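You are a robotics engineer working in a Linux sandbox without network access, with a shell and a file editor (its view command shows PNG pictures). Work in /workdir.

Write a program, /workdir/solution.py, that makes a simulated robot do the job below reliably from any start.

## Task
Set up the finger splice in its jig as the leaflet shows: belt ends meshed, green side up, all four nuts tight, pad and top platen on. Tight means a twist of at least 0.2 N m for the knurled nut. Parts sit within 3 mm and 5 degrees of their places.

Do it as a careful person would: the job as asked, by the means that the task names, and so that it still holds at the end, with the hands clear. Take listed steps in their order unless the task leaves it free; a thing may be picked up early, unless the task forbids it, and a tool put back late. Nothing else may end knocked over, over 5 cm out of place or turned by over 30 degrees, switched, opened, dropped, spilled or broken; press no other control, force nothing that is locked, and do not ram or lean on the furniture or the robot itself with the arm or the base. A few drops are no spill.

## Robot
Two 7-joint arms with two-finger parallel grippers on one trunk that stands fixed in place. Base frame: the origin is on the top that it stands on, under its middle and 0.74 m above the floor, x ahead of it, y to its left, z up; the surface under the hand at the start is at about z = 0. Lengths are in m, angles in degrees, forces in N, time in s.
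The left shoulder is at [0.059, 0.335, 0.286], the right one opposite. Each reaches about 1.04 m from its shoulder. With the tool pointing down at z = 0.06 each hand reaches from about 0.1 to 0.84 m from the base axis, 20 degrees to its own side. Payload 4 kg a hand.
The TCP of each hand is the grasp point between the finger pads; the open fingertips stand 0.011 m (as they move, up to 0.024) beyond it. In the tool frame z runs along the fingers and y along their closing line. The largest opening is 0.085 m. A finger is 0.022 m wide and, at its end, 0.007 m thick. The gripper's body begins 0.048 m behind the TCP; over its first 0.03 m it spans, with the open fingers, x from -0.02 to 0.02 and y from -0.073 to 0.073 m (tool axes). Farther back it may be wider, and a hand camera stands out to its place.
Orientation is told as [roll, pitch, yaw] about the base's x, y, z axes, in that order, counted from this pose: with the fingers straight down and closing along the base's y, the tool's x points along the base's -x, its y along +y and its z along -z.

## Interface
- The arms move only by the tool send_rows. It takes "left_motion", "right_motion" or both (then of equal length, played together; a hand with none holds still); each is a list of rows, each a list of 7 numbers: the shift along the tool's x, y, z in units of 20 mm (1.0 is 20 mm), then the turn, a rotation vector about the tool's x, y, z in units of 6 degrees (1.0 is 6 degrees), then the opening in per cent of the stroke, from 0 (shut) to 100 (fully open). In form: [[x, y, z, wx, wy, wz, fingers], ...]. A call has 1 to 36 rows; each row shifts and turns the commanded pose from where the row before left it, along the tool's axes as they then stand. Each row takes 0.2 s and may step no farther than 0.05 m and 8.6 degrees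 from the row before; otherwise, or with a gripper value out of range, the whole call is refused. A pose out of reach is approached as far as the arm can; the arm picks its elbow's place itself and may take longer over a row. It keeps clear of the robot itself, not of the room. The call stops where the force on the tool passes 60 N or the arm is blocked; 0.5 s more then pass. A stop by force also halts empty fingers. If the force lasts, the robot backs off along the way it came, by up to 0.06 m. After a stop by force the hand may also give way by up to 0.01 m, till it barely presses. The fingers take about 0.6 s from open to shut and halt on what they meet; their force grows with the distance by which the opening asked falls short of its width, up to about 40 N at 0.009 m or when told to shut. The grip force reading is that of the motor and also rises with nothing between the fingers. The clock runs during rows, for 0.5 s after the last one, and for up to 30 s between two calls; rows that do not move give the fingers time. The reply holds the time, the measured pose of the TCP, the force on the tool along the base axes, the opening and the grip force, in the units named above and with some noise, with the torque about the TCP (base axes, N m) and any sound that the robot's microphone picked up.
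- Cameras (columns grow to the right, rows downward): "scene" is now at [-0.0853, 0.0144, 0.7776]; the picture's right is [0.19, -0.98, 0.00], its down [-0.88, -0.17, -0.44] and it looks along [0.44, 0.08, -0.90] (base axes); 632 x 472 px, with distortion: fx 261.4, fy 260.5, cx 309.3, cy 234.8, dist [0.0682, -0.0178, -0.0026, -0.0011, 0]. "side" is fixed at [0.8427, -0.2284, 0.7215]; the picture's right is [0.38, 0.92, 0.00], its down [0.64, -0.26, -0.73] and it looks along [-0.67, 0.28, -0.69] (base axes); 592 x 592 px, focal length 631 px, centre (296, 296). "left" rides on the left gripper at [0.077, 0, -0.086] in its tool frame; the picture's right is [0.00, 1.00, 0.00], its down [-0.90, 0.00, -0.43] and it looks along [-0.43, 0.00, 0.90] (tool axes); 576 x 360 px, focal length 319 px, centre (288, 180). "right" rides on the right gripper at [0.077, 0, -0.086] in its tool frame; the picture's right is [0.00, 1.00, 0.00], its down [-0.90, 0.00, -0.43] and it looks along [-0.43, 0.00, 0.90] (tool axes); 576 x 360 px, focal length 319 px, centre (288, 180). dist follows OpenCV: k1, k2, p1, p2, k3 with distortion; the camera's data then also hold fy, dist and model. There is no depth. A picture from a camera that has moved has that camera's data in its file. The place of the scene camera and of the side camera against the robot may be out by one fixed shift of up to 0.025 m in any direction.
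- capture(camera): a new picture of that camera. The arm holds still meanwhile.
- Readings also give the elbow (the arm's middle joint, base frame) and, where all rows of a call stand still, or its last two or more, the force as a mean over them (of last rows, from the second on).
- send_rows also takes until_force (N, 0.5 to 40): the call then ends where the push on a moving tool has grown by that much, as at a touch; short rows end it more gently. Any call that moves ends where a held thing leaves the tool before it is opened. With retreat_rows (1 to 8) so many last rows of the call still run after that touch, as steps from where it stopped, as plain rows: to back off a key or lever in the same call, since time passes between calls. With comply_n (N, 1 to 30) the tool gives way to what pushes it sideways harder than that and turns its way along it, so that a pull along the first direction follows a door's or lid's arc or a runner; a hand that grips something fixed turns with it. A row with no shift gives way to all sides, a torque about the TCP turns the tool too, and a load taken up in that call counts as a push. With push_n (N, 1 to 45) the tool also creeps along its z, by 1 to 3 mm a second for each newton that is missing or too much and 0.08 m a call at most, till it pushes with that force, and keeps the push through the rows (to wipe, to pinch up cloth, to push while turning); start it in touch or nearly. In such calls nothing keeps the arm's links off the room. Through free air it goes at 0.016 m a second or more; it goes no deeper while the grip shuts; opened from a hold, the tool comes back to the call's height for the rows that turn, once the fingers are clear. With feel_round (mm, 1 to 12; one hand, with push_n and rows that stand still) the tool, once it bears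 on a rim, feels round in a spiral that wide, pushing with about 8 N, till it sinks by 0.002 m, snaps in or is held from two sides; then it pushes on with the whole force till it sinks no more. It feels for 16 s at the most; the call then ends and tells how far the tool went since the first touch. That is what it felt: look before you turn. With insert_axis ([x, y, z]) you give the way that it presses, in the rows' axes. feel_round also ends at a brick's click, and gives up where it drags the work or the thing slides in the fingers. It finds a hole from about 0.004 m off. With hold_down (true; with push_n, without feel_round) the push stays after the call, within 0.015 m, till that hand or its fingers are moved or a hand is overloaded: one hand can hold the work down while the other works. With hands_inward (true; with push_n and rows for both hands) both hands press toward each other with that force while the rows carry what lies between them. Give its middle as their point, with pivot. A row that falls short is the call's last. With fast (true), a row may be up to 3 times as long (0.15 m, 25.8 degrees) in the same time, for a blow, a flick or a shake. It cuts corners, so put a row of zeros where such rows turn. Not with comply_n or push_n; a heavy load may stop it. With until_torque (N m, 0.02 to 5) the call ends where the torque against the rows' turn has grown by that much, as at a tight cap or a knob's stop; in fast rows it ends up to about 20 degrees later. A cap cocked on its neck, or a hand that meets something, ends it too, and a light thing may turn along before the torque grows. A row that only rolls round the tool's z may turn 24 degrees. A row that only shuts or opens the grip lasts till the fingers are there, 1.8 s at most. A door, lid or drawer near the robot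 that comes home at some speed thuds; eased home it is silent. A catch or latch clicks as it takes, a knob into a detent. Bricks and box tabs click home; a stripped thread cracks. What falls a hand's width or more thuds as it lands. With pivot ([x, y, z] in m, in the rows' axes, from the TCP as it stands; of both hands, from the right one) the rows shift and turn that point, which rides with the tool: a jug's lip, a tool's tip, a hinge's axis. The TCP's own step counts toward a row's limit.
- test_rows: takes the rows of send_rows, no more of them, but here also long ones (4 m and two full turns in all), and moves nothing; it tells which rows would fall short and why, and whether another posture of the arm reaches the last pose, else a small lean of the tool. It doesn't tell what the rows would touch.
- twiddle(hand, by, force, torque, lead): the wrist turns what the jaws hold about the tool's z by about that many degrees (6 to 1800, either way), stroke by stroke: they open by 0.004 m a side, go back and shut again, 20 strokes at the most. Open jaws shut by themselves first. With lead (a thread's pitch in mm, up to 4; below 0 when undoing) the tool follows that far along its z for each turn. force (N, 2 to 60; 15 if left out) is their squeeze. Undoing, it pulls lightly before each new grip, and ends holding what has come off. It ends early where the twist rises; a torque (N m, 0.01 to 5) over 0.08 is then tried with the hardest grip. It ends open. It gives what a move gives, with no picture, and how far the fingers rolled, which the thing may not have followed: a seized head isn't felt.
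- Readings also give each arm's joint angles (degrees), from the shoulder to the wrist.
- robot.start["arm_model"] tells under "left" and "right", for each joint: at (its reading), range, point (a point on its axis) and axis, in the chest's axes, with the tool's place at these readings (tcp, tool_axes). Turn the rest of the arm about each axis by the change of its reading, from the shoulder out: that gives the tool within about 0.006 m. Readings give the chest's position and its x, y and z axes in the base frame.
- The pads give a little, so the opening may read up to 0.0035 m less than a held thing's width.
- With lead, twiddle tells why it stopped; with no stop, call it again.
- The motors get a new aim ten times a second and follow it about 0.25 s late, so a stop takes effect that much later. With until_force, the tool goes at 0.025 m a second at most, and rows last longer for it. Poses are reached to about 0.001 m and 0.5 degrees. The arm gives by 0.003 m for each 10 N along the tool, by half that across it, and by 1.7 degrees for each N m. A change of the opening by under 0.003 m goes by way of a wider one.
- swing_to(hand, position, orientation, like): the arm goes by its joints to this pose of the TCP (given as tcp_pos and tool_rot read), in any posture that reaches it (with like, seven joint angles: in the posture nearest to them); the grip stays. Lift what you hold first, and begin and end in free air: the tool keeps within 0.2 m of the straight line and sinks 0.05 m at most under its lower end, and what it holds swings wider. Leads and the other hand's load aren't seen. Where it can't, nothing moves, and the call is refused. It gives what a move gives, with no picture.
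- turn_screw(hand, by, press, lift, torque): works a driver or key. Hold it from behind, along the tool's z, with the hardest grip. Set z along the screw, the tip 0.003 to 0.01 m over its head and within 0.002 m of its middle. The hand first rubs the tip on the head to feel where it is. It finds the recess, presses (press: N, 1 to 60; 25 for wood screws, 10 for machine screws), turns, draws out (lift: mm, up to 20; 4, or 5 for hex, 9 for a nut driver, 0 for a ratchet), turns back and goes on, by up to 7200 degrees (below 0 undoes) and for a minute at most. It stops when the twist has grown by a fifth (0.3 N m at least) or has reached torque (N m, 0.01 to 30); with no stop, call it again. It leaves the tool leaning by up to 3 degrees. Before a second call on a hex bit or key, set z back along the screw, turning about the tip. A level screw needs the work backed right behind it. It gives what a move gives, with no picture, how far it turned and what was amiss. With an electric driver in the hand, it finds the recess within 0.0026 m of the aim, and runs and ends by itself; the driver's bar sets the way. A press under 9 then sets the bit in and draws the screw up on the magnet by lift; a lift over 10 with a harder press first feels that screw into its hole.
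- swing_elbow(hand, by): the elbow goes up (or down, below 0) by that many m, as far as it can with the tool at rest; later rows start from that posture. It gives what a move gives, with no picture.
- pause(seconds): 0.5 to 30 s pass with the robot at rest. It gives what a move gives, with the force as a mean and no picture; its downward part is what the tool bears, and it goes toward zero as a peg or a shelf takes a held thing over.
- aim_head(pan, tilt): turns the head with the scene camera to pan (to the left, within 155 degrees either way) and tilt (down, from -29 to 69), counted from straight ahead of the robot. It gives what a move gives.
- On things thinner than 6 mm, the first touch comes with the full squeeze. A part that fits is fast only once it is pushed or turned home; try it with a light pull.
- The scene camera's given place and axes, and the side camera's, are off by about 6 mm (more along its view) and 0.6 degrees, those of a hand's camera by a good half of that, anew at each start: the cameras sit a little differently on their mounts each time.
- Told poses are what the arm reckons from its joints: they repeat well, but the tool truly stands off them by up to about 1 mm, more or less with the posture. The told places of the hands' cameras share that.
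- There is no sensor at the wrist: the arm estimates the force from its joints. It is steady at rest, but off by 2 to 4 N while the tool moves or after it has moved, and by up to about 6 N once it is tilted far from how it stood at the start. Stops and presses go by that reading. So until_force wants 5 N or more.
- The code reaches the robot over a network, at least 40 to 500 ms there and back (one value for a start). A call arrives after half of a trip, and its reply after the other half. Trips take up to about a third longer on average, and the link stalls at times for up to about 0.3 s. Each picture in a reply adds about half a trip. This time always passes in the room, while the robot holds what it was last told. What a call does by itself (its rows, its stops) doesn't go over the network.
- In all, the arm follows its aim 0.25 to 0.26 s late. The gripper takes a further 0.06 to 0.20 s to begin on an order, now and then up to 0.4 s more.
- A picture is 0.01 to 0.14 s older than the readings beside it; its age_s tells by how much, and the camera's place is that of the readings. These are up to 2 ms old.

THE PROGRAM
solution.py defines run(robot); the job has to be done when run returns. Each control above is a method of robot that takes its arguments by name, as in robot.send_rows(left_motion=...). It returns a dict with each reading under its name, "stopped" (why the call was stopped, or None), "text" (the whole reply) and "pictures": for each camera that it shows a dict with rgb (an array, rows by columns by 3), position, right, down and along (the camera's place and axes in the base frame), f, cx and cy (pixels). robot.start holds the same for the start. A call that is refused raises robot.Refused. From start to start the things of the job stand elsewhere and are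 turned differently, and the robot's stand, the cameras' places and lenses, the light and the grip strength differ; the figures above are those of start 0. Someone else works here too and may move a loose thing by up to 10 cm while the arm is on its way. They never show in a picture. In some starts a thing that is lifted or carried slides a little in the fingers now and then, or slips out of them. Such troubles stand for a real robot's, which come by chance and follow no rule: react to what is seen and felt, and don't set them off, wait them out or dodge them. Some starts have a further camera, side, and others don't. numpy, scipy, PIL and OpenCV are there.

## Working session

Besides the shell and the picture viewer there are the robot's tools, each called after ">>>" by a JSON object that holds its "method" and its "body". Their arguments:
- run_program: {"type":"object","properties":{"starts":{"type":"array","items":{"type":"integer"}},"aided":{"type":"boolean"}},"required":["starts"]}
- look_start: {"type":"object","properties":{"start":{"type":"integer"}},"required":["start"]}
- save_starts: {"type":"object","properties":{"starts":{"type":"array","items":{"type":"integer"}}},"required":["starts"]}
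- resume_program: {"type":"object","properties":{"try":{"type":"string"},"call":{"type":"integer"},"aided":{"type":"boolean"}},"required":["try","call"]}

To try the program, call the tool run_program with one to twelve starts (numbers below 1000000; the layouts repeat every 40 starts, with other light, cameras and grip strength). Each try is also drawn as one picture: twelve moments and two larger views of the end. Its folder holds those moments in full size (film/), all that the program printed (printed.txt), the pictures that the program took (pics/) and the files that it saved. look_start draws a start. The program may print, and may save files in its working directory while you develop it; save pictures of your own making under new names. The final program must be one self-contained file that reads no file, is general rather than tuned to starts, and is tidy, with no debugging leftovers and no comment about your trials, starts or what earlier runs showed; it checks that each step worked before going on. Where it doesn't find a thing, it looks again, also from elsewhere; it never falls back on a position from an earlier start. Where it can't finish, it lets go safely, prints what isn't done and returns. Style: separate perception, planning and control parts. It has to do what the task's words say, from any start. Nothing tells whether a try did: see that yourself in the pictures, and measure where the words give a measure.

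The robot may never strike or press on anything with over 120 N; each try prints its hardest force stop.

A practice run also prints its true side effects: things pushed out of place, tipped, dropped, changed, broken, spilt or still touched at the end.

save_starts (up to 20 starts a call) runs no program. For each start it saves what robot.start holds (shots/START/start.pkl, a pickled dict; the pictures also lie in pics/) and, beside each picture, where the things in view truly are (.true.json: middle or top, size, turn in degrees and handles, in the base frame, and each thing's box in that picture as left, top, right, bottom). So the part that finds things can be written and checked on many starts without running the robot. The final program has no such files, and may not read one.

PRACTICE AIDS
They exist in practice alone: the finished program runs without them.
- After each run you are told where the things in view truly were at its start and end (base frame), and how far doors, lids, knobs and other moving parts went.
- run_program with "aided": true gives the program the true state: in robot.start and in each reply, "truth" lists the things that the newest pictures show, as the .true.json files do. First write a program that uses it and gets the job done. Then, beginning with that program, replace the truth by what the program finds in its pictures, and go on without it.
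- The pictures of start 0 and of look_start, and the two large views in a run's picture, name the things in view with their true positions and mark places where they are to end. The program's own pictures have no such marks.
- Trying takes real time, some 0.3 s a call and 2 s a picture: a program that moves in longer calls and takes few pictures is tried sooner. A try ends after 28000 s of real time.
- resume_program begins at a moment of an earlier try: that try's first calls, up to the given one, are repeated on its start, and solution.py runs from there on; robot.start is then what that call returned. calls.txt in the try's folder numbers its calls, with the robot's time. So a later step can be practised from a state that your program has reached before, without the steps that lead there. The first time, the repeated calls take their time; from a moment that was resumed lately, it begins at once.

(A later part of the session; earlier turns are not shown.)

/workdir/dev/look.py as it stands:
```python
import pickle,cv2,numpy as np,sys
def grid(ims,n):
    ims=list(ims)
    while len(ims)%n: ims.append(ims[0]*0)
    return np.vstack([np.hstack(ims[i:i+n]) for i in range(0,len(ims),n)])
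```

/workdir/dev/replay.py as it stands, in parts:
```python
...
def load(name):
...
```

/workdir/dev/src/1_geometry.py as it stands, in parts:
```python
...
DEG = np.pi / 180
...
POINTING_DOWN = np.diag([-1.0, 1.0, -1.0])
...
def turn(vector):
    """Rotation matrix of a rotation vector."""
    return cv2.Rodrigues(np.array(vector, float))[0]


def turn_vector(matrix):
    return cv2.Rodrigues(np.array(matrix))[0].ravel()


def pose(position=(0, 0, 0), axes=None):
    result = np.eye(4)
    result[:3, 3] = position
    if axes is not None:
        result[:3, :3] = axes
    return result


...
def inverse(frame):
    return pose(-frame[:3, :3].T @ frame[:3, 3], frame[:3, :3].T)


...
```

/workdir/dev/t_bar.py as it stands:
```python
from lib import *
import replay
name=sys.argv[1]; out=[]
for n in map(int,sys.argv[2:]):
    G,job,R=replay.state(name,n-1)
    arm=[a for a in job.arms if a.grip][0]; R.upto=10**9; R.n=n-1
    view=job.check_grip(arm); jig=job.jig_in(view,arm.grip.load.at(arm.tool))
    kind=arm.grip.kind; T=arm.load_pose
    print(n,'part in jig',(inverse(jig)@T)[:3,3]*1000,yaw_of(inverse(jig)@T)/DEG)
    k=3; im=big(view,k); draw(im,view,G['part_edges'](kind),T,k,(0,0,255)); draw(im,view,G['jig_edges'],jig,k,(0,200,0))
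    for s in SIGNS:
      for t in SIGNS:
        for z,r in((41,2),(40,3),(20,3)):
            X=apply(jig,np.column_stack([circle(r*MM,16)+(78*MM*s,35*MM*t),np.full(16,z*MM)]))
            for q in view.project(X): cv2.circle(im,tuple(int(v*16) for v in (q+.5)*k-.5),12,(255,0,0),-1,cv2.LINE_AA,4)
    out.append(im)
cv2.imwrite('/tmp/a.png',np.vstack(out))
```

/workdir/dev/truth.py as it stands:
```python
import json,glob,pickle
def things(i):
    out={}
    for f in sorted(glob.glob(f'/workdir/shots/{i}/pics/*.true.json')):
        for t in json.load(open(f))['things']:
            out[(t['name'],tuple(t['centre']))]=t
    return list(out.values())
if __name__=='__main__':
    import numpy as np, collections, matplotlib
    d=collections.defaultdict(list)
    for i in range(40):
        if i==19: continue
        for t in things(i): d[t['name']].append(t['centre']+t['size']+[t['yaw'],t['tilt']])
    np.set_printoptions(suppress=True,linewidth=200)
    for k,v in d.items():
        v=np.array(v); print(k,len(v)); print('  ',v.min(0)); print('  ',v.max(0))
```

View /tmp/a.png

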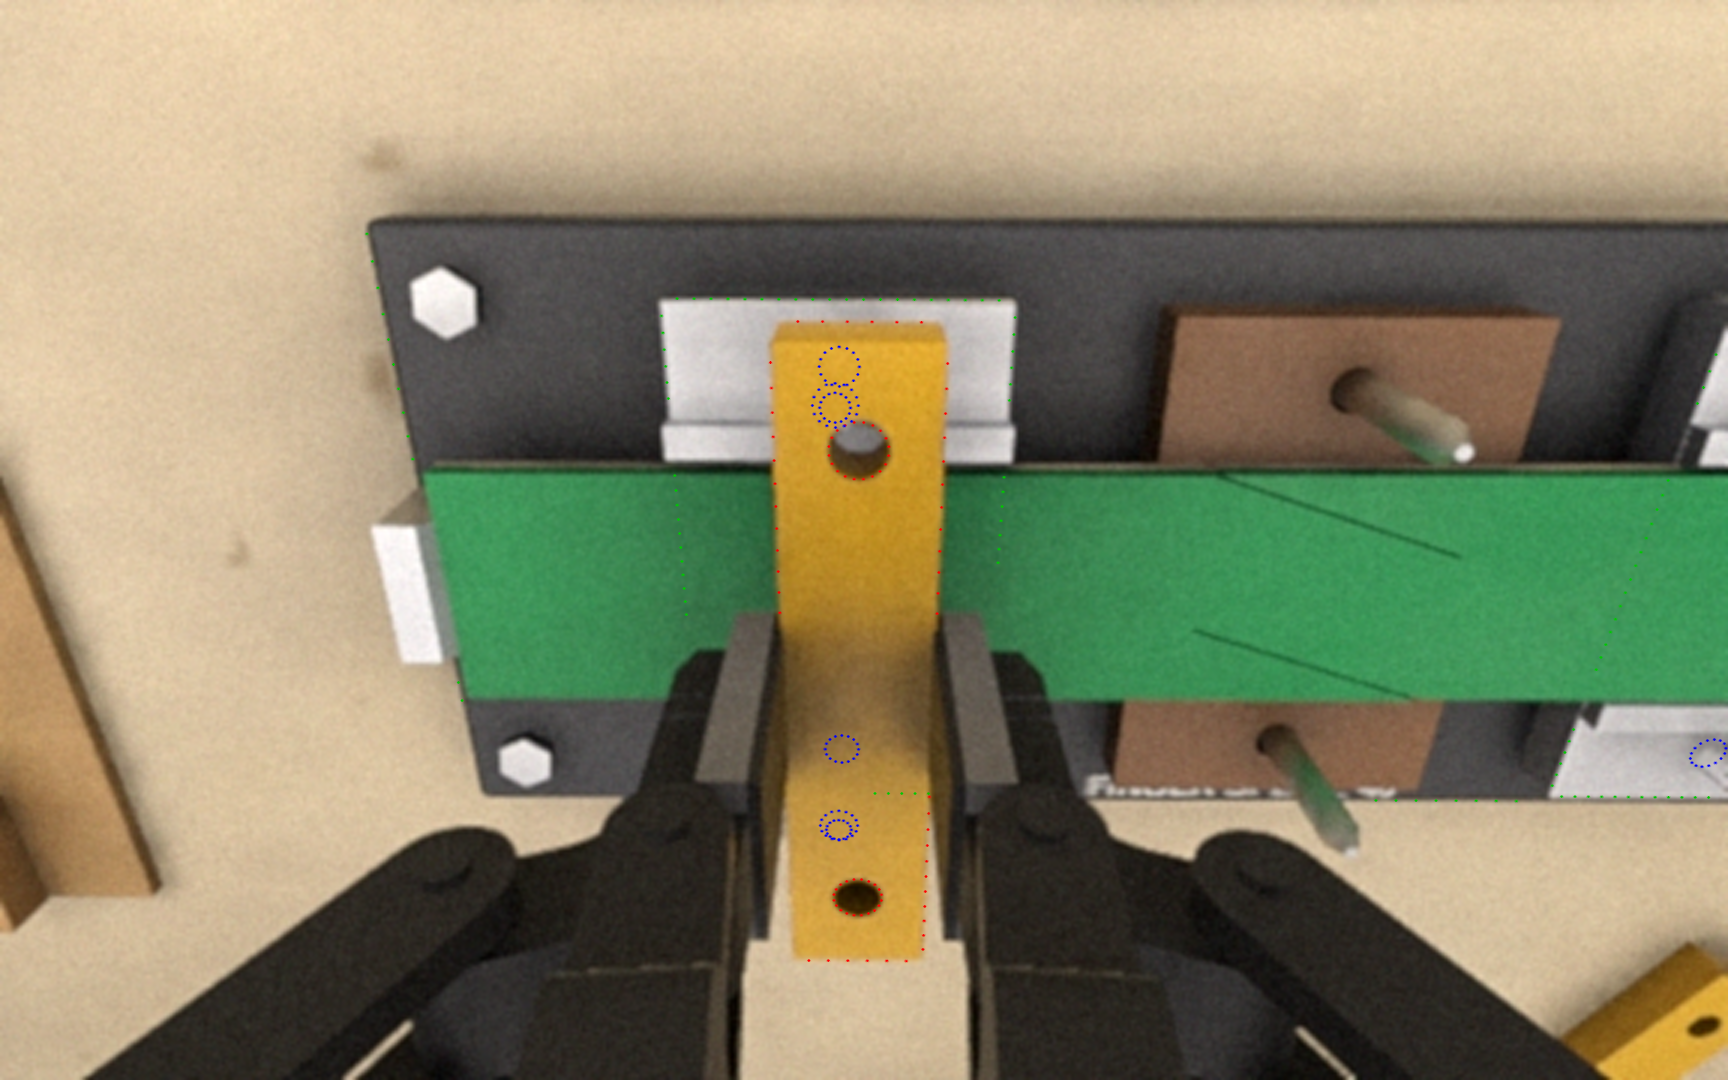

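```bash
cd /workdir/dev; cat > t_calls.py <<'E'
from lib import *
import replay
rec=replay.load(sys.argv[1]); a,b=map(int,sys.argv[2:4])
s0=rec[0][2]
def tool(r,side): return pose(r[f'{side}_tcp_pos'],Rotation.from_euler('xyz',r[f'{side}_tool_rot'],degrees=True).as_matrix()@POINTING_DOWN)
def told(p): return pose(p['position'],Rotation.from_matrix(np.column_stack([p['right'],p['down'],p['along']])).as_matrix())
tfc={s:inverse(told(s0['pictures'][s]))@tool(s0,s) for s in('left','right')}
print({s:inverse(tfc[s])[:3,3]*1000 for s in tfc})
def show(T): return np.r_[T[:3,3]*1000,Rotation.from_matrix(T[:3,:3]@POINTING_DOWN).as_euler('xyz',degrees=True)]
last={}
for n,(c,k,r) in enumerate(rec):
    if not isinstance(r,dict): continue
    if c=='capture' and k['camera']!='scene':
        s=k['camera']; T=told(r['pictures'][s])@tfc[s]; last[s]=T
        if a<=n<=b: print(n,'  look      ',show(T))
    elif c in('send_rows','twiddle','swing_elbow','pause'):
        s=k.get('hand') or ('left' if 'left_motion' in k else 'right'); T=tool(r,s)
        if a<=n<=b:
            d=''
            if c=='send_rows':
                X=last[s].copy()
                for row in k[f'{s}_motion']: X=X@pose(np.array(row[:3])*.02,turn(np.array(row[3:6])*6*DEG))
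                d=f"rows {len(k[f'{s}_motion'])} asked {show(X)-show(last[s])} err {(show(T)-show(X))[:3]}"
            print(n,c[:4],f"{r['t']:7.1f}",show(T),d,'F',np.array(r[f'{s}_wrist_force']),'w',r[f'{s}_width'],k.get('until_force',''),(r['stopped'] or '')[:30])
        last[s]=T
E
python3 t_calls.py 011_start0 252 305
```

```text
{'left': array([ 77.2,  -1.3, -86.7]), 'right': array([ 77.2,   0.3, -86.1])}
252 send   312.6 [427.  301.6  26.3  -0.1   0.1 156.2] rows 2 asked [0. 0. 0. 0. 0. 0.] err [0. 0. 0.] F [1.4 1.8 0.9] w 0.0199  
253 send   313.9 [427.2 302.3  38.4  -0.1   0.1 156.2] rows 4 asked [-0.  0. 12.  0.  0.  0.] err [0.2 0.7 0.1] F [ 1.4 -1.1  0. ] w 0.0199 18 
254 send   315.2 [427.1 301.9  96.8  -0.1   0.2 156.6] rows 3 asked [ 0.2   0.28 58.17  0.09 -0.1   0.1 ] err [-0.3  -0.68  0.23] F [ 0.7 -0.8 -1.3] w 0.0199  
255   look       [426.11 299.94  96.6   -0.14   0.44 156.64]
256 send   317.8 [ 269.1   59.6   97.     0.4    0.1 -179.4] rows 8 asked [-156.92 -243.44   -0.42    0.12    0.13 -335.76] err [-0.09  3.1   0.82] F [-0.1  0.  -1.1] w 0.0199  
257   look       [ 268.5    57.07   96.7     0.42    0.38 -179.4 ]
258 send   319.0 [ 270.6   57.5   96.8   -0.5    0.5 -179.9] rows 2 asked [  1.02  -1.88   0.    -0.25   0.06 359.37] err [1.08 2.31 0.1 ] F [0.3 0.1 0.5] w 0.0199  
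259 send   320.0 [ 269.    55.5   96.8    0.3    0.3 -179.9] rows 2 asked [ -1.08  -2.31  -0.1    0.67  -0.06 359.87] err [-0.52  0.31  0.1 ] F [ 0.2  0.2 -0.4] w 0.0199  
260 send   321.0 [ 269.2   55.4   96.9    0.3    0.3 -179.9] rows 2 asked [  0.52  -0.31  -0.1   -0.13   0.14 359.87] err [-0.32  0.21  0.2 ] F [0.  0.8 0. ] w 0.0199  
261 send   323.0 [269.8  54.9  69.6   0.3   0.3 179.6] rows 7 asked [  0.32  -0.21 -27.25  -0.13   0.14 359.87] err [ 0.28 -0.29 -0.05] F [1.6 0.9 1.9] w 0.0199 10 
262 send   324.0 [269.7  54.8  69.6   0.2   0.9 180. ] rows 2 asked [-0.28  0.29  0.05 -0.13  0.14  0.37] err [ 0.18 -0.39 -0.05] F [1.2 1.4 2.1] w 0.0199  
263 send   325.0 [ 269.6   55.7   70.7    0.3    0.4 -179.9] rows 2 asked [-0.18  0.39  0.05 -0.03 -0.46 -0.03] err [0.08 0.51 1.05] F [1.8 0.5 1.8] w 0.0199  
264 send   326.0 [269.8  55.5  69.3  -0.2   0.3 180. ] rows 2 asked [ -0.08  -0.51  -1.05  -0.13   0.04 359.87] err [ 0.28  0.31 -0.35] F [ 0.8 -1.7  0.5] w 0.0199  
265   look       [ 269.2    53.02   69.1    -0.13    0.52 -179.94]
266 send   327.2 [ 269.4   56.5   70.3   -0.2    0.3 -179.9] rows 2 asked [ 0.36  1.99  0.93  0.2  -0.05  0.04] err [-0.15  1.5   0.28] F [ 0.4 -1.4 -0.3] w 0.0199  
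267 send   328.2 [ 269.5   55.7   70.3    0.3    0.4 -179.9] rows 2 asked [ 0.15 -1.5  -0.28  0.27  0.18 -0.  ] err [-0.05  0.7   0.28] F [ 1.9 -0.4  0.5] w 0.0199  
268 send   329.2 [ 269.8   54.8   69.8    0.3    0.4 -179.9] rows 2 asked [ 0.05 -0.7  -0.28 -0.23  0.08 -0.  ] err [ 0.25 -0.2  -0.22] F [ 2.1 -0.8  0.1] w 0.0199  
269   look       [ 269.13   51.97   69.59    0.35    0.61 -179.92]
270 send   330.5 [269.7  57.5  70.1  -0.2   0.3 180. ] rows 2 asked [ 0.12  2.87  0.51 -0.24  0.01  0.02] err [ 0.45  2.66 -0.  ] F [ 0.3 -0.2  0. ] w 0.0199  
271 send   331.5 [269.2  54.6  69.9   0.2   0.8 180. ] rows 2 asked [  -0.45   -2.66    0.      0.31    0.32 -359.91] err [-0.05 -0.24 -0.2 ] F [1.5 0.3 1.3] w 0.0199  
272 send   332.5 [269.3  54.8  69.9   0.2   0.8 180. ] rows 2 asked [   0.05    0.24    0.2    -0.09   -0.18 -359.91] err [ 0.05 -0.04 -0.2 ] F [ 1.7 -0.2  0.7] w 0.0199  
273   look       [ 268.55   52.03   69.56    0.2     1.08 -179.95]
274 send   333.7 [270.3  58.1  71.    0.3   0.4 180. ] rows 2 asked [ 0.83  2.89  0.63 -0.13 -0.46 -0.  ] err [0.92 3.18 0.81] F [ 1.3 -1.2  0.3] w 0.0199  
275 send   334.7 [270.1  55.   69.8  -0.2   0.3 180. ] rows 2 asked [  -0.92   -3.18   -0.81   -0.22    0.22 -359.95] err [ 0.72  0.08 -0.39] F [0.4 0.1 0.9] w 0.0199  
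276 send   335.7 [268.8  55.1  70.6   0.2   0.8 180. ] rows 2 asked [  -0.72   -0.08    0.39    0.28    0.32 -359.95] err [-0.58  0.18  0.41] F [2.6 0.4 0.9] w 0.0199  
277   look       [ 268.17   52.32   70.35    0.23    1.09 -179.97]
278 send   336.9 [269.9  57.3  70.4  -0.2   0.3 180. ] rows 2 asked [  1.37   2.62  -0.28  -0.11  -0.52 359.96] err [0.36 2.37 0.33] F [1.2 0.1 1.2] w 0.0199  
279 send   337.9 [269.1  55.6  69.8   0.2   0.3 180. ] rows 2 asked [-0.36 -2.37 -0.33  0.31  0.28 -0.01] err [-0.44  0.67 -0.27] F [0.9 1.  0.4] w 0.0199  
280 send   338.9 [270.3  54.7  69.9   0.2   0.8 180. ] rows 2 asked [ 0.44 -0.67  0.27 -0.09  0.28 -0.01] err [ 0.76 -0.23 -0.17] F [1.6 0.5 1.4] w 0.0199  
281 send   340.6 [270.2  53.9  66.7   0.1   0.4 180. ] rows 12 asked [ -0.76   0.23 -21.33  -0.09  -0.22  -0.01] err [ 0.66 -1.03 18.13] F [0.4 0.7 1. ] w 0.0199 10 stopped in row 5 (left hand): 
282 send   341.4 [270.2  54.6  69.8   0.1   0.4 180. ] rows 1 asked [0.  0.  3.2 0.  0.  0. ] err [ 0.   0.7 -0.1] F [ 1.  -0.3 -1.2] w 0.0199  
283   look       [269.62  51.86  69.61   0.2    0.67 179.96]
284 send   342.6 [ 269.2   57.4   70.7    0.     0.9 -179.5] rows 2 asked [  -0.31    3.21    0.48   -0.09    0.25 -359.87] err [-0.1   2.34  0.61] F [1.  0.1 0.5] w 0.0199  
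285 send   343.6 [269.7  55.3  69.6   0.    0.9 180. ] rows 2 asked [ 0.1  -2.34 -0.61  0.11  0.02 -0.41] err [ 0.4   0.24 -0.49] F [ 1.7 -0.5  1. ] w 0.0199  
286 send   344.6 [269.7  55.3  69.7   0.    0.9 180. ] rows 2 asked [  -0.4    -0.24    0.49    0.11    0.02 -359.91] err [ 0.4   0.24 -0.39] F [ 1.5 -0.1  0.7] w 0.0199  
287   look       [269.15  52.48  69.48   0.1    1.15 179.98]
288 send   345.8 [269.3  57.6  70.9   0.1   0.9 180. ] rows 2 asked [   0.05    2.46    0.64    0.     -0.18 -359.88] err [0.1  2.65 0.79] F [ 2.5 -0.7  0. ] w 0.0199  
289 send   346.8 [269.6  54.9  69.6   0.    0.9 180. ] rows 2 asked [  -0.1    -2.65   -0.79   -0.      0.07 -359.9 ] err [ 0.4  -0.05 -0.51] F [ 0.2  0.5 -0.5] w 0.0199  
290 send   347.9 [ 269.    55.1   70.3    0.5    1.  -179.5] rows 2 asked [  -0.4     0.05    0.51    0.1     0.07 -359.9 ] err [-0.2   0.15  0.19] F [ 1.8 -0.3  0.8] w 0.0199  
291   look       [ 268.21   52.41   70.07    0.57    1.24 -179.53]
292 send   349.2 [269.8  58.2  70.2   0.    0.9 180. ] rows 2 asked [ 1.2   2.78 -0.11 -0.46 -0.3  -0.47] err [0.39 3.   0.24] F [1.6 0.9 1.6] w 0.0199  
293 send   350.2 [269.7  54.7  70.2   0.    0.9 180. ] rows 2 asked [  -0.39   -3.     -0.24    0.11    0.04 -360.  ] err [ 0.29 -0.5   0.24] F [-0.7  1.  -0.5] w 0.0199  
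294 send   351.2 [269.7  54.7  70.2   0.    0.9 180. ] rows 2 asked [  -0.29    0.5    -0.24    0.11    0.04 -360.  ] err [ 0.29 -0.5   0.24] F [ 0.2  1.3 -1. ] w 0.0199  
295   look       [268.94  52.08  69.78   0.09   1.14 179.99]
296 send   352.4 [269.4  57.7  70.    0.1   0.4 180. ] rows 2 asked [   0.09    2.87    0.16    0.04   -0.19 -359.88] err [0.37 2.74 0.06] F [ 1.7 -0.3 -0.6] w 0.0199  
297 send   353.4 [269.7  55.7  69.7   0.    0.9 180. ] rows 2 asked [  -0.37   -2.74   -0.06    0.03    0.56 -359.9 ] err [ 0.67  0.74 -0.24] F [1.7 1.3 0.5] w 0.0199  
298 send   354.4 [268.8  54.6  70.6   0.    0.9 180. ] rows 2 asked [  -0.67   -0.74    0.24    0.13    0.06 -359.9 ] err [-0.23 -0.36  0.66] F [ 1.8 -0.1  0.6] w 0.0199  
299   look       [268.12  52.    70.3    0.09   1.12 179.97]
300 send   355.6 [ 269.9   58.3   69.9    0.3    1.  -179.8] rows 2 asked [   1.3     3.12   -0.28    0.04   -0.23 -359.96] err [ 0.48  3.18 -0.13] F [ 1.2  1.3 -0.1] w 0.0199  
301 send   356.6 [ 269.6   54.7   69.4    0.3    1.  -179.8] rows 2 asked [-0.48 -3.18  0.13 -0.17 -0.11 -0.2 ] err [ 0.18 -0.42 -0.63] F [0.  0.  0.7] w 0.0199  
302 send   357.6 [269.1  55.   70.8  -0.2   0.9 179.7] rows 2 asked [-0.18  0.42  0.63 -0.17 -0.11 -0.2 ] err [-0.32 -0.12  0.77] F [1.7 2.3 1.2] w 0.0199  
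303 send   359.4 [269.5  55.   66.6   0.1   0.4 179.5] rows 13 asked [   0.32    0.12  -22.27    0.33   -0.01 -359.7 ] err [ 0.08 -0.12 18.07] F [ 2.1 -0.2  1.6] w 0.0199 10 stopped in row 6 (left hand): 
304 send   360.1 [ 269.8   55.3   70.8    0.1    0.5 -179.9] rows 1 asked [0.  0.  4.2 0.  0.  0. ] err [0.3 0.3 0. ] F [ 0.9  0.3 -0.8] w 0.0199  
305   look       [ 269.09   52.46   70.45    0.2     0.71 -179.9 ]
```

```bash
cd /workdir/dev; cat > t_tfc.py <<'E'
from lib import *
import replay
for name in sys.argv[1:]:
    rec=replay.load(name); s0=rec[0][2]
    def tool(r,side): return pose(r[f'{side}_tcp_pos'],Rotation.from_euler('xyz',r[f'{side}_tool_rot'],degrees=True).as_matrix()@POINTING_DOWN)
    def told(p): return pose(p['position'],Rotation.from_matrix(np.column_stack([p['right'],p['down'],p['along']])).as_matrix())
    def vec(T): return np.r_[T[:3,3]*1000,turn_vector(T[:3,:3]@N.T)/DEG]
    N=np.array([[0,1,0],[-.9,0,-.43],[-.43,0,.9]]).T; N=Rotation.from_matrix(N).as_matrix()
    print(name,{k:v for k,v in s0.items() if 'rot' in k or 'tcp' in k})
    for s in('left','right'):
        L=[]; last=None
        for n,(c,k,r) in enumerate(rec):
            if not isinstance(r,dict): continue
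            if f'{s}_tcp_pos' in r: last=r
            if c=='capture' and k['camera']==s: L.append(vec(inverse(tool(last,s))@told(r['pictures'][s])))
        L=np.array(L); print(s,'start',vec(inverse(tool(s0,s))@told(s0['pictures'][s])),'\n   later',np.median(L,0),'sd',L.std(0),len(L)); print(L[:5])
print([k for k in rec[12][2]], rec[12][2]['text'])
E
python3 t_tfc.py 011_start0 011_start1
python3 - <<'E'
import sys; sys.path.insert(0,'/workdir/dev')
import replay,numpy as np
np.set_printoptions(precision=2,suppress=True,linewidth=200)
rec=replay.load('011_start0')
for n in range(262,303):
    c,k,r=rec[n]
    if c=='send_rows': print(n,np.array(r['left_joint angles']),r['left_tcp_pos'],r['left_tool_rot'])
print(rec[262][2]['text'])
E
```

```text
011_start0 {'left_tcp_pos': [0.4202, 0.1863, 0.275], 'left_tool_rot': [0.0, 0.0, 0.0], 'right_tcp_pos': [0.4091, -0.2097, 0.3606], 'right_tool_rot': [0.0, 0.0, 0.0]}
left start [ 77.2   -1.3  -86.7    0.03  -0.08  -0.02] 
   later [ 76.2    1.28 -86.78  -0.02   0.16  -0.04] sd [0.38 0.58 0.18 0.05 0.06 0.04] 446
[[ 77.52   1.11 -86.61   0.07   0.1   -0.09]
 [ 75.72   0.61 -86.83  -0.15   0.25  -0.03]
 [ 77.67   1.31 -86.63   0.06   0.15  -0.11]
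 [ 77.92  -1.1  -86.4    0.03  -0.04  -0.06]
 [ 76.93   1.09 -86.91   0.01   0.16  -0.07]]
right start [ 77.2    0.3  -86.1    0.04  -0.08  -0.03] 
   later [ 76.71  -0.09 -86.25   0.01   0.07  -0.03] sd [0.34 0.3  0.2  0.1  0.06 0.04] 41
[[ 76.92  -0.07 -86.27  -0.02   0.13  -0.01]
 [ 77.28   0.41 -86.27   0.01  -0.08   0.02]
 [ 76.98  -0.61 -86.36  -0.18   0.17  -0.02]
 [ 76.14  -0.09 -86.1    0.08   0.16  -0.13]
 [ 76.91  -0.59 -86.07  -0.18   0.17  -0.06]]
011_start1 {'left_tcp_pos': [0.4595, -0.0059, 0.3633], 'left_tool_rot': [0.1, 0.1, 0.0], 'right_tcp_pos': [0.4531, -0.5026, 0.2774], 'right_tool_rot': [0.1, -0.2, 0.0]}
left start [ 75.25  -0.05 -87.07  -0.04   0.1   -0.03] 
   later [ 78.4    0.21 -86.89   0.05  -0.    -0.05] sd [0.73 0.87 0.18 0.06 0.04 0.03] 473
[[ 77.97  -1.52 -86.82  -0.04  -0.03  -0.06]
 [ 77.96   1.66 -87.16   0.07   0.08   0.01]
 [ 77.63  -0.94 -86.83  -0.02  -0.04  -0.01]
 [ 75.36  -0.83 -86.83  -0.11   0.04  -0.08]
 [ 76.41  -1.41 -86.87  -0.21   0.12  -0.03]]
right start [ 77.    -0.55 -86.37  -0.11   0.12  -0.09] 
   later [ 76.68   0.05 -86.2    0.04   0.05  -0.07] sd [0.43 0.17 0.16 0.07 0.09 0.03] 4
[[ 76.28   0.1  -86.07   0.08   0.07  -0.08]
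 [ 77.14  -0.23 -86.01  -0.     0.17  -0.05]
 [ 76.24  -0.01 -86.37   0.08   0.03  -0.13]
 [ 77.08   0.22 -86.33  -0.09  -0.07  -0.05]]
['stopped', 'text', 'every row is in reach', 'pictures'] every row is in reach
262 [ 72.1  29.2  25.6 125.3 -24.2  29.5 -28.3] [0.2697, 0.0548, 0.0696] [0.2, 0.9, -180.0]
263 [ 71.4  29.   25.3 125.1 -24.3  30.  -27.7] [0.2696, 0.0557, 0.0707] [0.3, 0.4, -179.9]
264 [ 71.8  29.5  25.6 124.7 -24.   30.4 -28.1] [0.2698, 0.0555, 0.0693] [-0.2, 0.3, -180.0]
266 [ 71.8  29.3  25.7 124.9 -23.9  30.5 -28.1] [0.2694, 0.0565, 0.0703] [-0.2, 0.3, -179.9]
267 [ 71.3  29.1  25.2 125.2 -24.4  29.9 -27.7] [0.2695, 0.0557, 0.0703] [0.3, 0.4, -179.9]
268 [ 71.4  29.2  25.2 125.  -24.4  30.  -27.7] [0.2698, 0.0548, 0.0698] [0.3, 0.4, -179.9]
270 [ 71.6  29.2  25.6 125.  -23.9  30.4 -28. ] [0.2697, 0.0575, 0.0701] [-0.2, 0.3, -180.0]
271 [ 72.2  29.2  25.5 125.2 -24.   29.5 -28.4] [0.2692, 0.0546, 0.0699] [0.2, 0.8, 180.0]
272 [ 72.1  29.1  25.5 125.3 -24.1  29.5 -28.4] [0.2693, 0.0548, 0.0699] [0.2, 0.8, -180.0]
274 [ 71.1  28.8  25.2 125.3 -24.2  29.9 -27.5] [0.2703, 0.0581, 0.071] [0.3, 0.4, -180.0]
275 [ 71.7  29.5  25.5 124.6 -23.9  30.6 -28.3] [0.2701, 0.055, 0.0698] [-0.2, 0.3, -180.0]
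276 [ 72.2  29.   25.6 125.3 -23.9  29.6 -28.6] [0.2688, 0.0551, 0.0706] [0.2, 0.8, -180.0]
278 [ 71.6  29.2  25.5 124.9 -23.7  30.5 -28.2] [0.2699, 0.0573, 0.0704] [-0.2, 0.3, -180.0]
279 [ 71.3  29.1  25.1 125.1 -24.2  29.9 -27.9] [0.2691, 0.0556, 0.0698] [0.2, 0.3, -180.0]
280 [ 71.9  29.2  25.4 125.1 -23.9  29.6 -28.4] [0.2703, 0.0547, 0.0699] [0.2, 0.8, -180.0]
281 [ 71.1  29.8  24.7 124.9 -24.4  29.5 -27.9] [0.2702, 0.0539, 0.0667] [0.1, 0.4, 180.0]
282 [ 71.4  29.3  25.1 124.9 -24.   30.  -28.2] [0.2702, 0.0546, 0.0698] [0.1, 0.4, 180.0]
284 [ 72.1  28.9  25.6 125.5 -23.7  29.5 -29. ] [0.2692, 0.0574, 0.0707] [0.0, 0.9, -179.5]
285 [ 72.   29.2  25.4 125.2 -23.7  29.5 -28.7] [0.2697, 0.0553, 0.0696] [0.0, 0.9, 180.0]
286 [ 72.   29.2  25.4 125.2 -23.7  29.5 -28.7] [0.2697, 0.0553, 0.0697] [0.0, 0.9, 180.0]
288 [ 72.   28.8  25.5 125.5 -23.5  29.5 -28.6] [0.2693, 0.0576, 0.0709] [0.1, 0.9, 180.0]
289 [ 72.   29.2  25.4 125.1 -23.6  29.5 -28.8] [0.2696, 0.0549, 0.0696] [0.0, 0.9, 180.0]
290 [ 71.9  28.8  25.2 125.7 -24.1  28.9 -28.8] [0.269, 0.0551, 0.0703] [0.5, 1.0, -179.5]
292 [ 71.7  28.9  25.4 125.6 -23.5  29.4 -28.5] [0.2698, 0.0582, 0.0702] [0.0, 0.9, 180.0]
293 [ 72.   29.1  25.4 125.1 -23.5  29.6 -28.9] [0.2697, 0.0547, 0.0702] [0.0, 0.9, 180.0]
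294 [ 72.   29.1  25.4 125.1 -23.5  29.6 -28.9] [0.2697, 0.0547, 0.0702] [0.0, 0.9, 180.0]
296 [ 71.1  29.   24.9 125.4 -23.8  29.7 -28. ] [0.2694, 0.0577, 0.07] [0.1, 0.4, 180.0]
297 [ 71.9  29.1  25.3 125.3 -23.6  29.5 -28.8] [0.2697, 0.0557, 0.0697] [0.0, 0.9, 180.0]
298 [ 72.2  29.   25.4 125.2 -23.5  29.7 -29.1] [0.2688, 0.0546, 0.0706] [0.0, 0.9, 180.0]
300 [ 71.4  28.8  25.1 125.9 -23.8  28.8 -28.4] [0.2699, 0.0583, 0.0699] [0.3, 1.0, -179.8]
301 [ 71.8  29.1  25.1 125.4 -23.8  29.1 -28.9] [0.2696, 0.0547, 0.0694] [0.3, 1.0, -179.8]
302 [ 72.3  29.1  25.5 125.  -23.1  29.9 -29.2] [0.2691, 0.055, 0.0708] [-0.2, 0.9, 179.7]
t: 324.0
left_tcp_pos: [0.2697, 0.0548, 0.0696]
left_tool_rot: [0.2, 0.9, -180.0]
left_wrist_force: [1.2, 1.4, 2.1]
left_moment: [-0.12, 0.05, 0.12]
left_width: 0.0199
left_grip_force: 39.8
left_joint angles: [72.1, 29.2, 25.6, 125.3, -24.2, 29.5, -28.3]
left_elbow: [0.1291, 0.134, 0.652]
right_tcp_pos: [0.2502, -0.7365, 0.3305]
right_tool_rot: [-0.1, 0.0, 114.6]
right_wrist_force: [1.1, -0.1, 0.8]
right_moment: [0.08, 0.23, -0.13]
right_width: 0.0487
right_grip_force: 0.1
right_joint angles: [-41.9, 20.5, 34.5, 79.8, -11.6, 83.2, 10.7]
right_elbow: [0.1679, -0.4351, 0.6788]
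left joints allow a turn about the tool's z of: [300.0, -190.0]
chest position: [-0.0, 0.0, 0.286]
chest axes: [[1.0, 0.0, 0.0], [0.0, 1.0, 0.0], [0.0, 0.0, 1.0]]
head pan, tilt: [10.9, 63.6]
```

```bash
cd /workdir/dev; python3 t_calls.py 011_start0 144 234 | cut -c1-200 | grep -E "look|stopped|rows [3-9]|rows 1[0-9]"; sed -i 's/    for s in SIGNS:$/    if kind is G["BELT"]: draw(im,view,G["part_edges"](kind),jig@job.world.seats[1].pose,k,(255,0,255))\n    for s in SIGNS:/' t_bar.py; python3 t_bar.py 011_start0 152
```

```text
144   look       [271.83 -56.04  94.12  -0.14   0.36  90.96]
148 send   210.5 [270.2 -57.8  53.   -0.4  -0.4  90.9] rows 10 asked [  0.74   0.05 -41.59   0.2   -0.21   0.25] err [ 0.16  0.35 -0.11] F [1.1 0.7 0.6] w 0.0401 10 
152   look       [270.61 -57.44  53.31  -0.36  -0.3   90.54]
156 send   218.3 [270.1 -58.2  48.9  -0.5  -0.7  90.6] rows 8 asked [ -0.14   0.37 -12.29  -0.43  -0.37   0.09] err [-0.06  0.13  8.49] F [-1.3  0.4  0.8] w 0.0401 10 stopped in row 5 (right hand):
158   look       [270.16 -57.44  52.57  -0.2    0.03  90.55]
162 send   223.9 [270.2 -57.1  48.9  -0.6  -0.7  90.7] rows 7 asked [  0.21  -0.19 -11.75   0.3    0.53   0.06] err [0.39 0.59 8.35] F [-2.8 -0.8  1.7] w 0.0401 10 stopped in row 5 (right hand):
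164   look       [269.39 -57.07  52.13  -0.3   -0.02  90.71]
168   look       [268.93 -57.71  53.68  -0.61  -0.86  90.21]
172   look       [269.56 -57.62  52.5   -0.19  -1.61  90.17]
176 send   236.4 [269.6 -58.4  44.9  -0.   -1.   90.5] rows 8 asked [  0.47  -0.5  -12.4    0.31   0.07   0.3 ] err [ 0.53 -0.1   5.3 ] F [1.  1.3 3.7] w 0.0401 10 stopped in row 7 (right hand):
178   look       [269.55 -58.05  51.31  -0.13  -1.11  90.4 ]
182   look       [270.41 -56.99  52.07  -0.12  -1.15  89.91]
186   look       [270.47 -56.79  52.63   0.24  -0.61  90.42]
190   look       [270.61 -56.92  52.46   0.17  -0.19  90.4 ]
194 send   251.6 [270.7 -57.8  49.3   0.3  -0.5  90.4] rows 8 asked [  0.29  -0.56 -12.17  -0.11   0.07   0.1 ] err [-0.09 -0.34  8.87] F [-0.6  0.2  2.5] w 0.0401 10 stopped in row 4 (right hand):
196   look       [270.98 -56.91  52.35   0.14  -0.26  90.37]
200   look       [269.83 -55.66  51.94   0.23  -0.77  90.39]
204   look       [269.18 -56.92  52.92  -0.33  -0.38  90.38]
208   look       [270.23 -56.8   52.64   0.35  -1.35  89.88]
212 send   267.2 [270.  -57.7  48.5   0.2  -1.5  89.8] rows 8 asked [ -0.25   0.09 -12.23  -0.16  -0.03  -0.16] err [ 0.15 -0.29  8.33] F [ 0.  -1.4  2. ] w 0.0401 10 stopped in row 6 (right hand):
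214   look       [270.5  -56.85  52.23   0.03  -0.9   89.89]
218   look       [270.86 -57.88  53.05  -0.05  -0.48  90.38]
222   look       [271.01 -57.83  52.82   0.44  -0.38  90.38]
226   look       [270.49 -58.97  52.51   0.53  -0.96  90.38]
230 send   283.0 [270.1 -58.4  44.3   0.1  -0.6  90.3] rows 8 asked [  0.37   0.41 -13.3    0.2   -0.     0.02] err [-0.17  0.29  3.9 ] F [-1.4 -0.6  4.6] w 0.0401 10 stopped in row 8 (right hand):
234   look       [270.67 -56.01  94.52   0.05  -0.53  90.34]
Trying again: the lower platen slipped out of the right hand.
replay ends at 152: capture
152 part in jig [-60.48  -0.48  30.35] -0.1510958125726941
```

View /tmp/a.png

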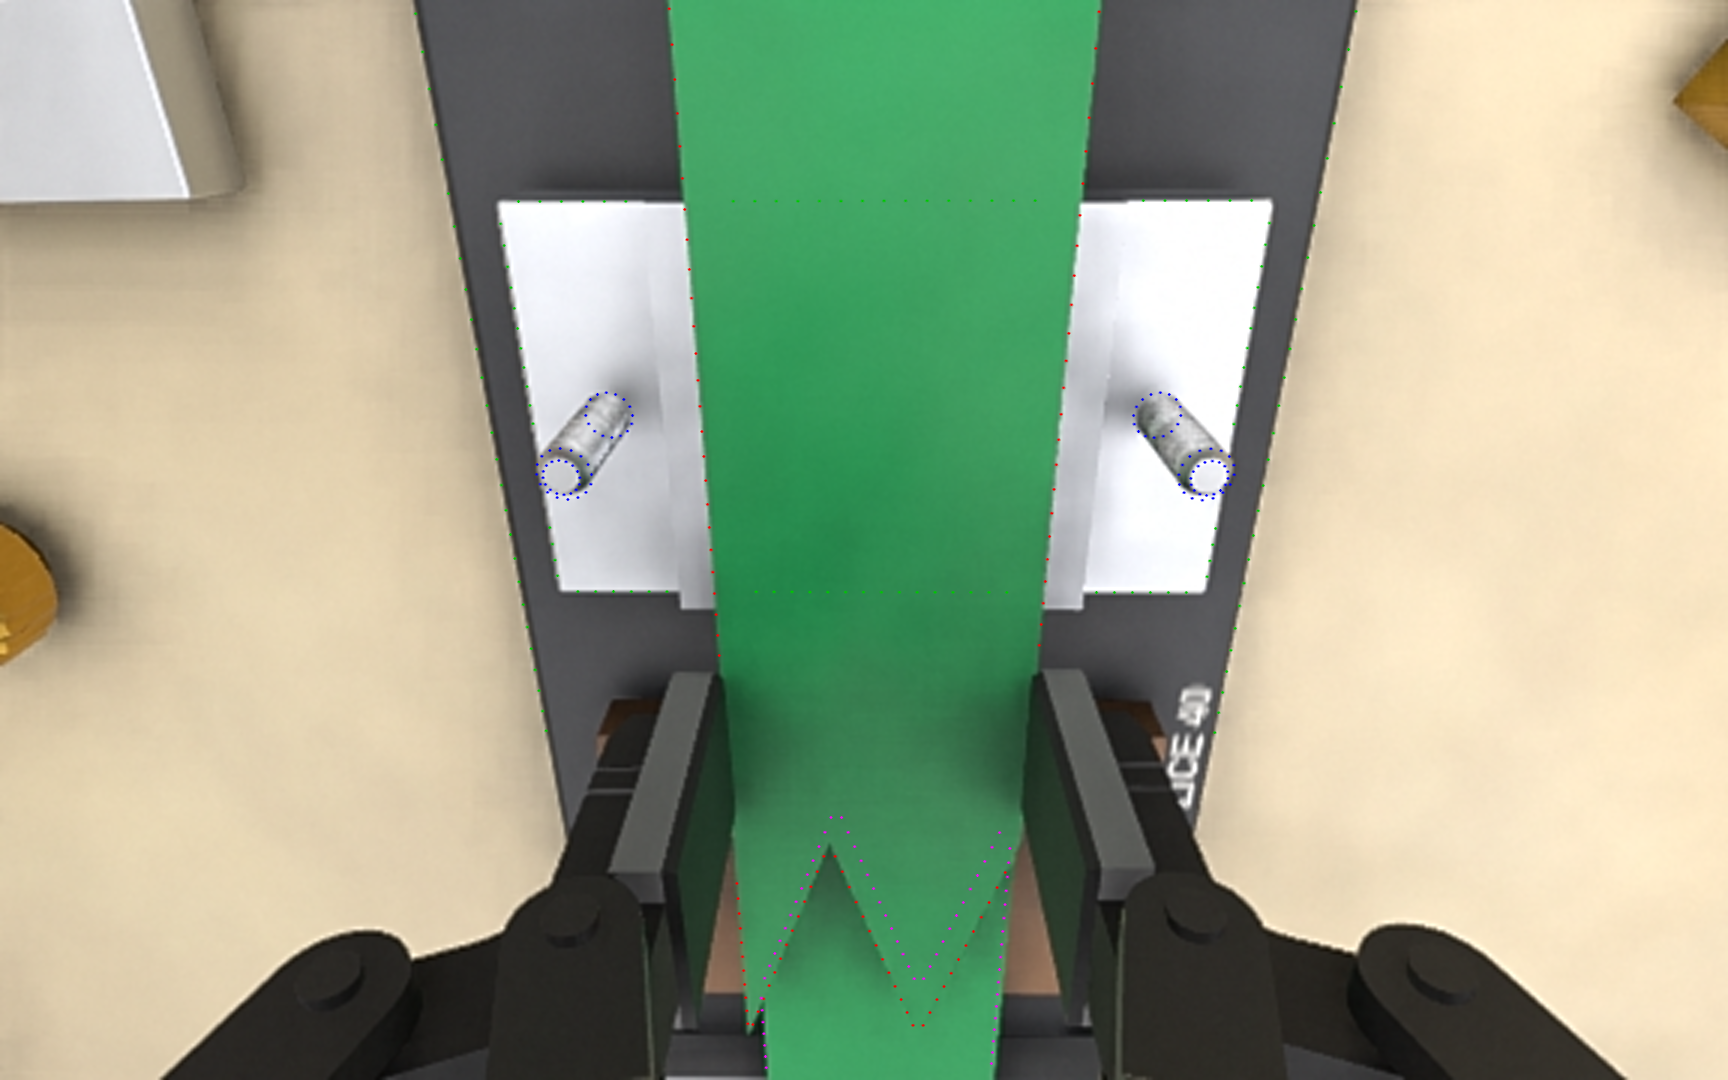

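```bash
cd /workdir/dev; cat > t_cmd.py <<'E'
from lib import *
import replay
rec=replay.load(sys.argv[1]); a,b=map(int,sys.argv[2:4])
def tool(r,side): return pose(r[f'{side}_tcp_pos'],Rotation.from_euler('xyz',r[f'{side}_tool_rot'],degrees=True).as_matrix()@POINTING_DOWN)
C={s:tool(rec[0][2],s) for s in('left','right')}
for n,(c,k,r) in enumerate(rec[:b+1]):
    if not isinstance(r,dict) or c not in('send_rows','twiddle','swing_elbow','swing_to'): continue
    s=k.get('hand') or ('left' if 'left_motion' in k else 'right'); M=tool(r,s); old=C[s]
    for row in k.get(f'{s}_motion',[]): C[s]=C[s]@pose(np.array(row[:3])*.02,turn(np.array(row[3:6])*6*DEG))
    if r['stopped'] or c!='send_rows': C[s]=M
    if n>=a: print(n,s[0],c[:7],len(k.get(f'{s}_motion',[])),'step',(C[s]-old)[:3,3]*1000,'M-C',(M-C[s])[:3,3]*1000,turn_vector(M[:3,:3]@C[s][:3,:3].T)/DEG,np.array(r[f'{s}_joint angles']),'STOP' if r['stopped'] else '')
E
python3 t_cmd.py 011_start0 156 176;python3 t_cmd.py 011_start0 281 303
```

```text
156 r send_ro 8 step [ 0.11  0.52 -3.  ] M-C [0. 0. 0.] [0. 0. 0.] [  76.1   33.5   32.8  127.   -38.9   28.6 -102.3] STOP
157 r send_ro 1 step [0.  0.  3.8] M-C [-0.1 -0.2 -0.1] [-0.6   0.39 -0.1 ] [  77.    33.5   34.1  126.2  -37.6   30.4 -103.5] 
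159 r send_ro 2 step [-0.35 -0.26  0.48] M-C [0.05 0.26 0.22] [-0.8  0.4 -0.1] [  77.1   33.3   34.2  126.2  -37.4   30.6 -103.6] 
160 r send_ro 2 step [ 0.01  0.52 -0.35] M-C [ 0.04 -0.36  0.47] [-0.88  0.5  -0.16] [  77.1   33.4   34.2  126.2  -37.4   30.6 -103.6] 
161 r send_ro 2 step [ 0.01  0.62 -0.24] M-C [-0.17 -0.18 -0.29] [-0.34  0.21 -0.22] [  76.7   33.1   33.4  126.8  -38.3   29.3 -102.9] 
162 r send_ro 7 step [ 0.43  0.22 -3.69] M-C [0. 0. 0.] [0. 0. 0.] [  76.2   33.6   32.8  127.   -38.9   28.5 -102.3] STOP
163 r send_ro 1 step [-0.   0.   3.4] M-C [-1.  -0.3 -0.3] [-0.5   0.39  0.  ] [  77.1   33.5   33.9  126.3  -37.7   30.1 -103.5] 
165 r send_ro 2 step [-0.26 -1.11  0.53] M-C [-1.14 -0.79 -0.43] [-0.65  0.47  0.35] [  75.9   32.9   33.   126.9  -38.5   29.4 -102.1] 
166 r send_ro 2 step [0.34 0.82 0.28] M-C [-0.38 -0.42 -0.91] [-0.6   0.65  0.08] [  76.    33.1   33.2  126.7  -38.6   29.6 -102.6] 
167 r send_ro 2 step [-0.77 -0.37  0.46] M-C [-0.71 -0.45  0.13] [-0.45  0.32 -0.2 ] [  76.7   32.7   33.4  127.2  -38.5   29.  -102.9] 
169 r send_ro 2 step [ 0.21 -0.53 -1.57] M-C [-0.22 -0.62 -0.19] [-0.53  0.22  0.22] [  74.6   32.6   31.8  127.6  -39.7   28.3 -100.6] 
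170 r send_ro 2 step [-0.36  0.64  0.32] M-C [-1.06 -0.56 -0.61] [-0.47  0.23  0.03] [  74.9   32.6   32.   127.6  -39.9   28.3 -101.2] 
171 r send_ro 2 step [ 0.83 -0.06  0.41] M-C [-0.79 -0.5  -0.32] [-0.31  0.25 -0.06] [  75.    32.6   32.1  127.4  -39.6   28.6 -101.3] 
173 r send_ro 2 step [-0.48 -0.68 -0.41] M-C [-0.31 -0.92 -0.01] [-0.53  0.35  0.02] [  74.9   32.7   32.3  127.3  -39.3   29.  -101.2] 
174 r send_ro 2 step [-0.33  1.   -0.2 ] M-C [-0.68 -0.52 -0.12] [-0.56  0.54  0.23] [  75.1   32.8   32.2  127.1  -39.3   29.  -101.4] 
175 r send_ro 2 step [ 0.37 -0.4   0.1 ] M-C [-1.15 -0.02 -0.21] [-0.49  0.23 -0.08] [  75.5   32.7   32.3  127.6  -39.6   28.3 -101.8] 
176 r send_ro 8 step [-0.15 -0.62 -7.31] M-C [0. 0. 0.] [0. 0. 0.] [  74.6   34.    31.4  127.1  -40.1   28.  -100.8] STOP
281 l send_ro 12 step [-2.04 -1.8   0.04] M-C [0. 0. 0.] [0. 0. 0.] [ 71.1  29.8  24.7 124.9 -24.4  29.5 -27.9] STOP
282 l send_ro 1 step [0.  0.  3.2] M-C [ 0.   0.7 -0.1] [0. 0. 0.] [ 71.4  29.3  25.1 124.9 -24.   30.  -28.2] 
284 l send_ro 2 step [-0.31  3.21  0.49] M-C [-0.69  0.29  0.31] [ 0.01 -0.25  0.37] [ 72.1  28.9  25.6 125.5 -23.7  29.5 -29. ] 
285 l send_ro 2 step [ 0.09 -2.34 -0.61] M-C [-0.27  0.53 -0.18] [ 0.12 -0.23  0.28] [ 72.   29.2  25.4 125.2 -23.7  29.5 -28.7] 
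286 l send_ro 2 step [-0.39 -0.23  0.49] M-C [ 0.12  0.76 -0.57] [ 0.23 -0.21  0.2 ] [ 72.   29.2  25.4 125.2 -23.7  29.5 -28.7] 
288 l send_ro 2 step [0.06 2.47 0.63] M-C [-0.34  0.6  -0.  ] [ 0.13 -0.39  0.08] [ 72.   28.8  25.5 125.5 -23.5  29.5 -28.6] 
289 l send_ro 2 step [-0.11 -2.65 -0.78] M-C [ 0.07  0.55 -0.52] [ 0.23 -0.32 -0.02] [ 72.   29.2  25.4 125.1 -23.6  29.5 -28.8] 
290 l send_ro 2 step [-0.4   0.05  0.51] M-C [-0.13  0.7  -0.33] [-0.17 -0.35  0.38] [ 71.9  28.8  25.2 125.7 -24.1  28.9 -28.8] 
292 l send_ro 2 step [ 1.22  2.78 -0.11] M-C [-0.54  1.02 -0.33] [-0.13 -0.56  0.35] [ 71.7  28.9  25.4 125.6 -23.5  29.4 -28.5] 
293 l send_ro 2 step [-0.41 -3.   -0.24] M-C [-0.23  0.52 -0.09] [-0.02 -0.52  0.35] [ 72.   29.1  25.4 125.1 -23.5  29.6 -28.9] 
294 l send_ro 2 step [-0.29  0.5  -0.23] M-C [0.05 0.02 0.15] [ 0.09 -0.48  0.35] [ 72.   29.1  25.4 125.1 -23.5  29.6 -28.9] 
296 l send_ro 2 step [0.11 2.87 0.16] M-C [-0.35  0.15 -0.21] [ 0.02 -0.17  0.23] [ 71.1  29.   24.9 125.4 -23.8  29.7 -28. ] 
297 l send_ro 2 step [-0.38 -2.74 -0.06] M-C [ 0.33  0.89 -0.45] [ 0.15 -0.11  0.13] [ 71.9  29.1  25.3 125.3 -23.6  29.5 -28.8] 
298 l send_ro 2 step [-0.67 -0.74  0.24] M-C [0.11 0.54 0.2 ] [ 0.27 -0.06  0.03] [ 72.2  29.   25.4 125.2 -23.5  29.7 -29.1] 
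300 l send_ro 2 step [ 1.3   3.12 -0.29] M-C [-0.09  1.12 -0.21] [ 0.01 -0.39  0.19] [ 71.4  28.8  25.1 125.9 -23.8  28.8 -28.4] 
301 l send_ro 2 step [-0.49 -3.17  0.13] M-C [ 0.1   0.69 -0.84] [-0.16 -0.5   0.38] [ 71.8  29.1  25.1 125.4 -23.8  29.1 -28.9] 
302 l send_ro 2 step [-0.17  0.42  0.63] M-C [-0.23  0.57 -0.07] [ 0.17 -0.5   0.08] [ 72.3  29.1  25.5 125.  -23.1  29.9 -29.2] 
303 l send_ro 13 step [ 0.17  0.57 -4.27] M-C [0. 0. 0.] [0. 0. 0.] [ 70.8  29.6  24.2 125.1 -23.9  29.3 -27.9] STOP
```

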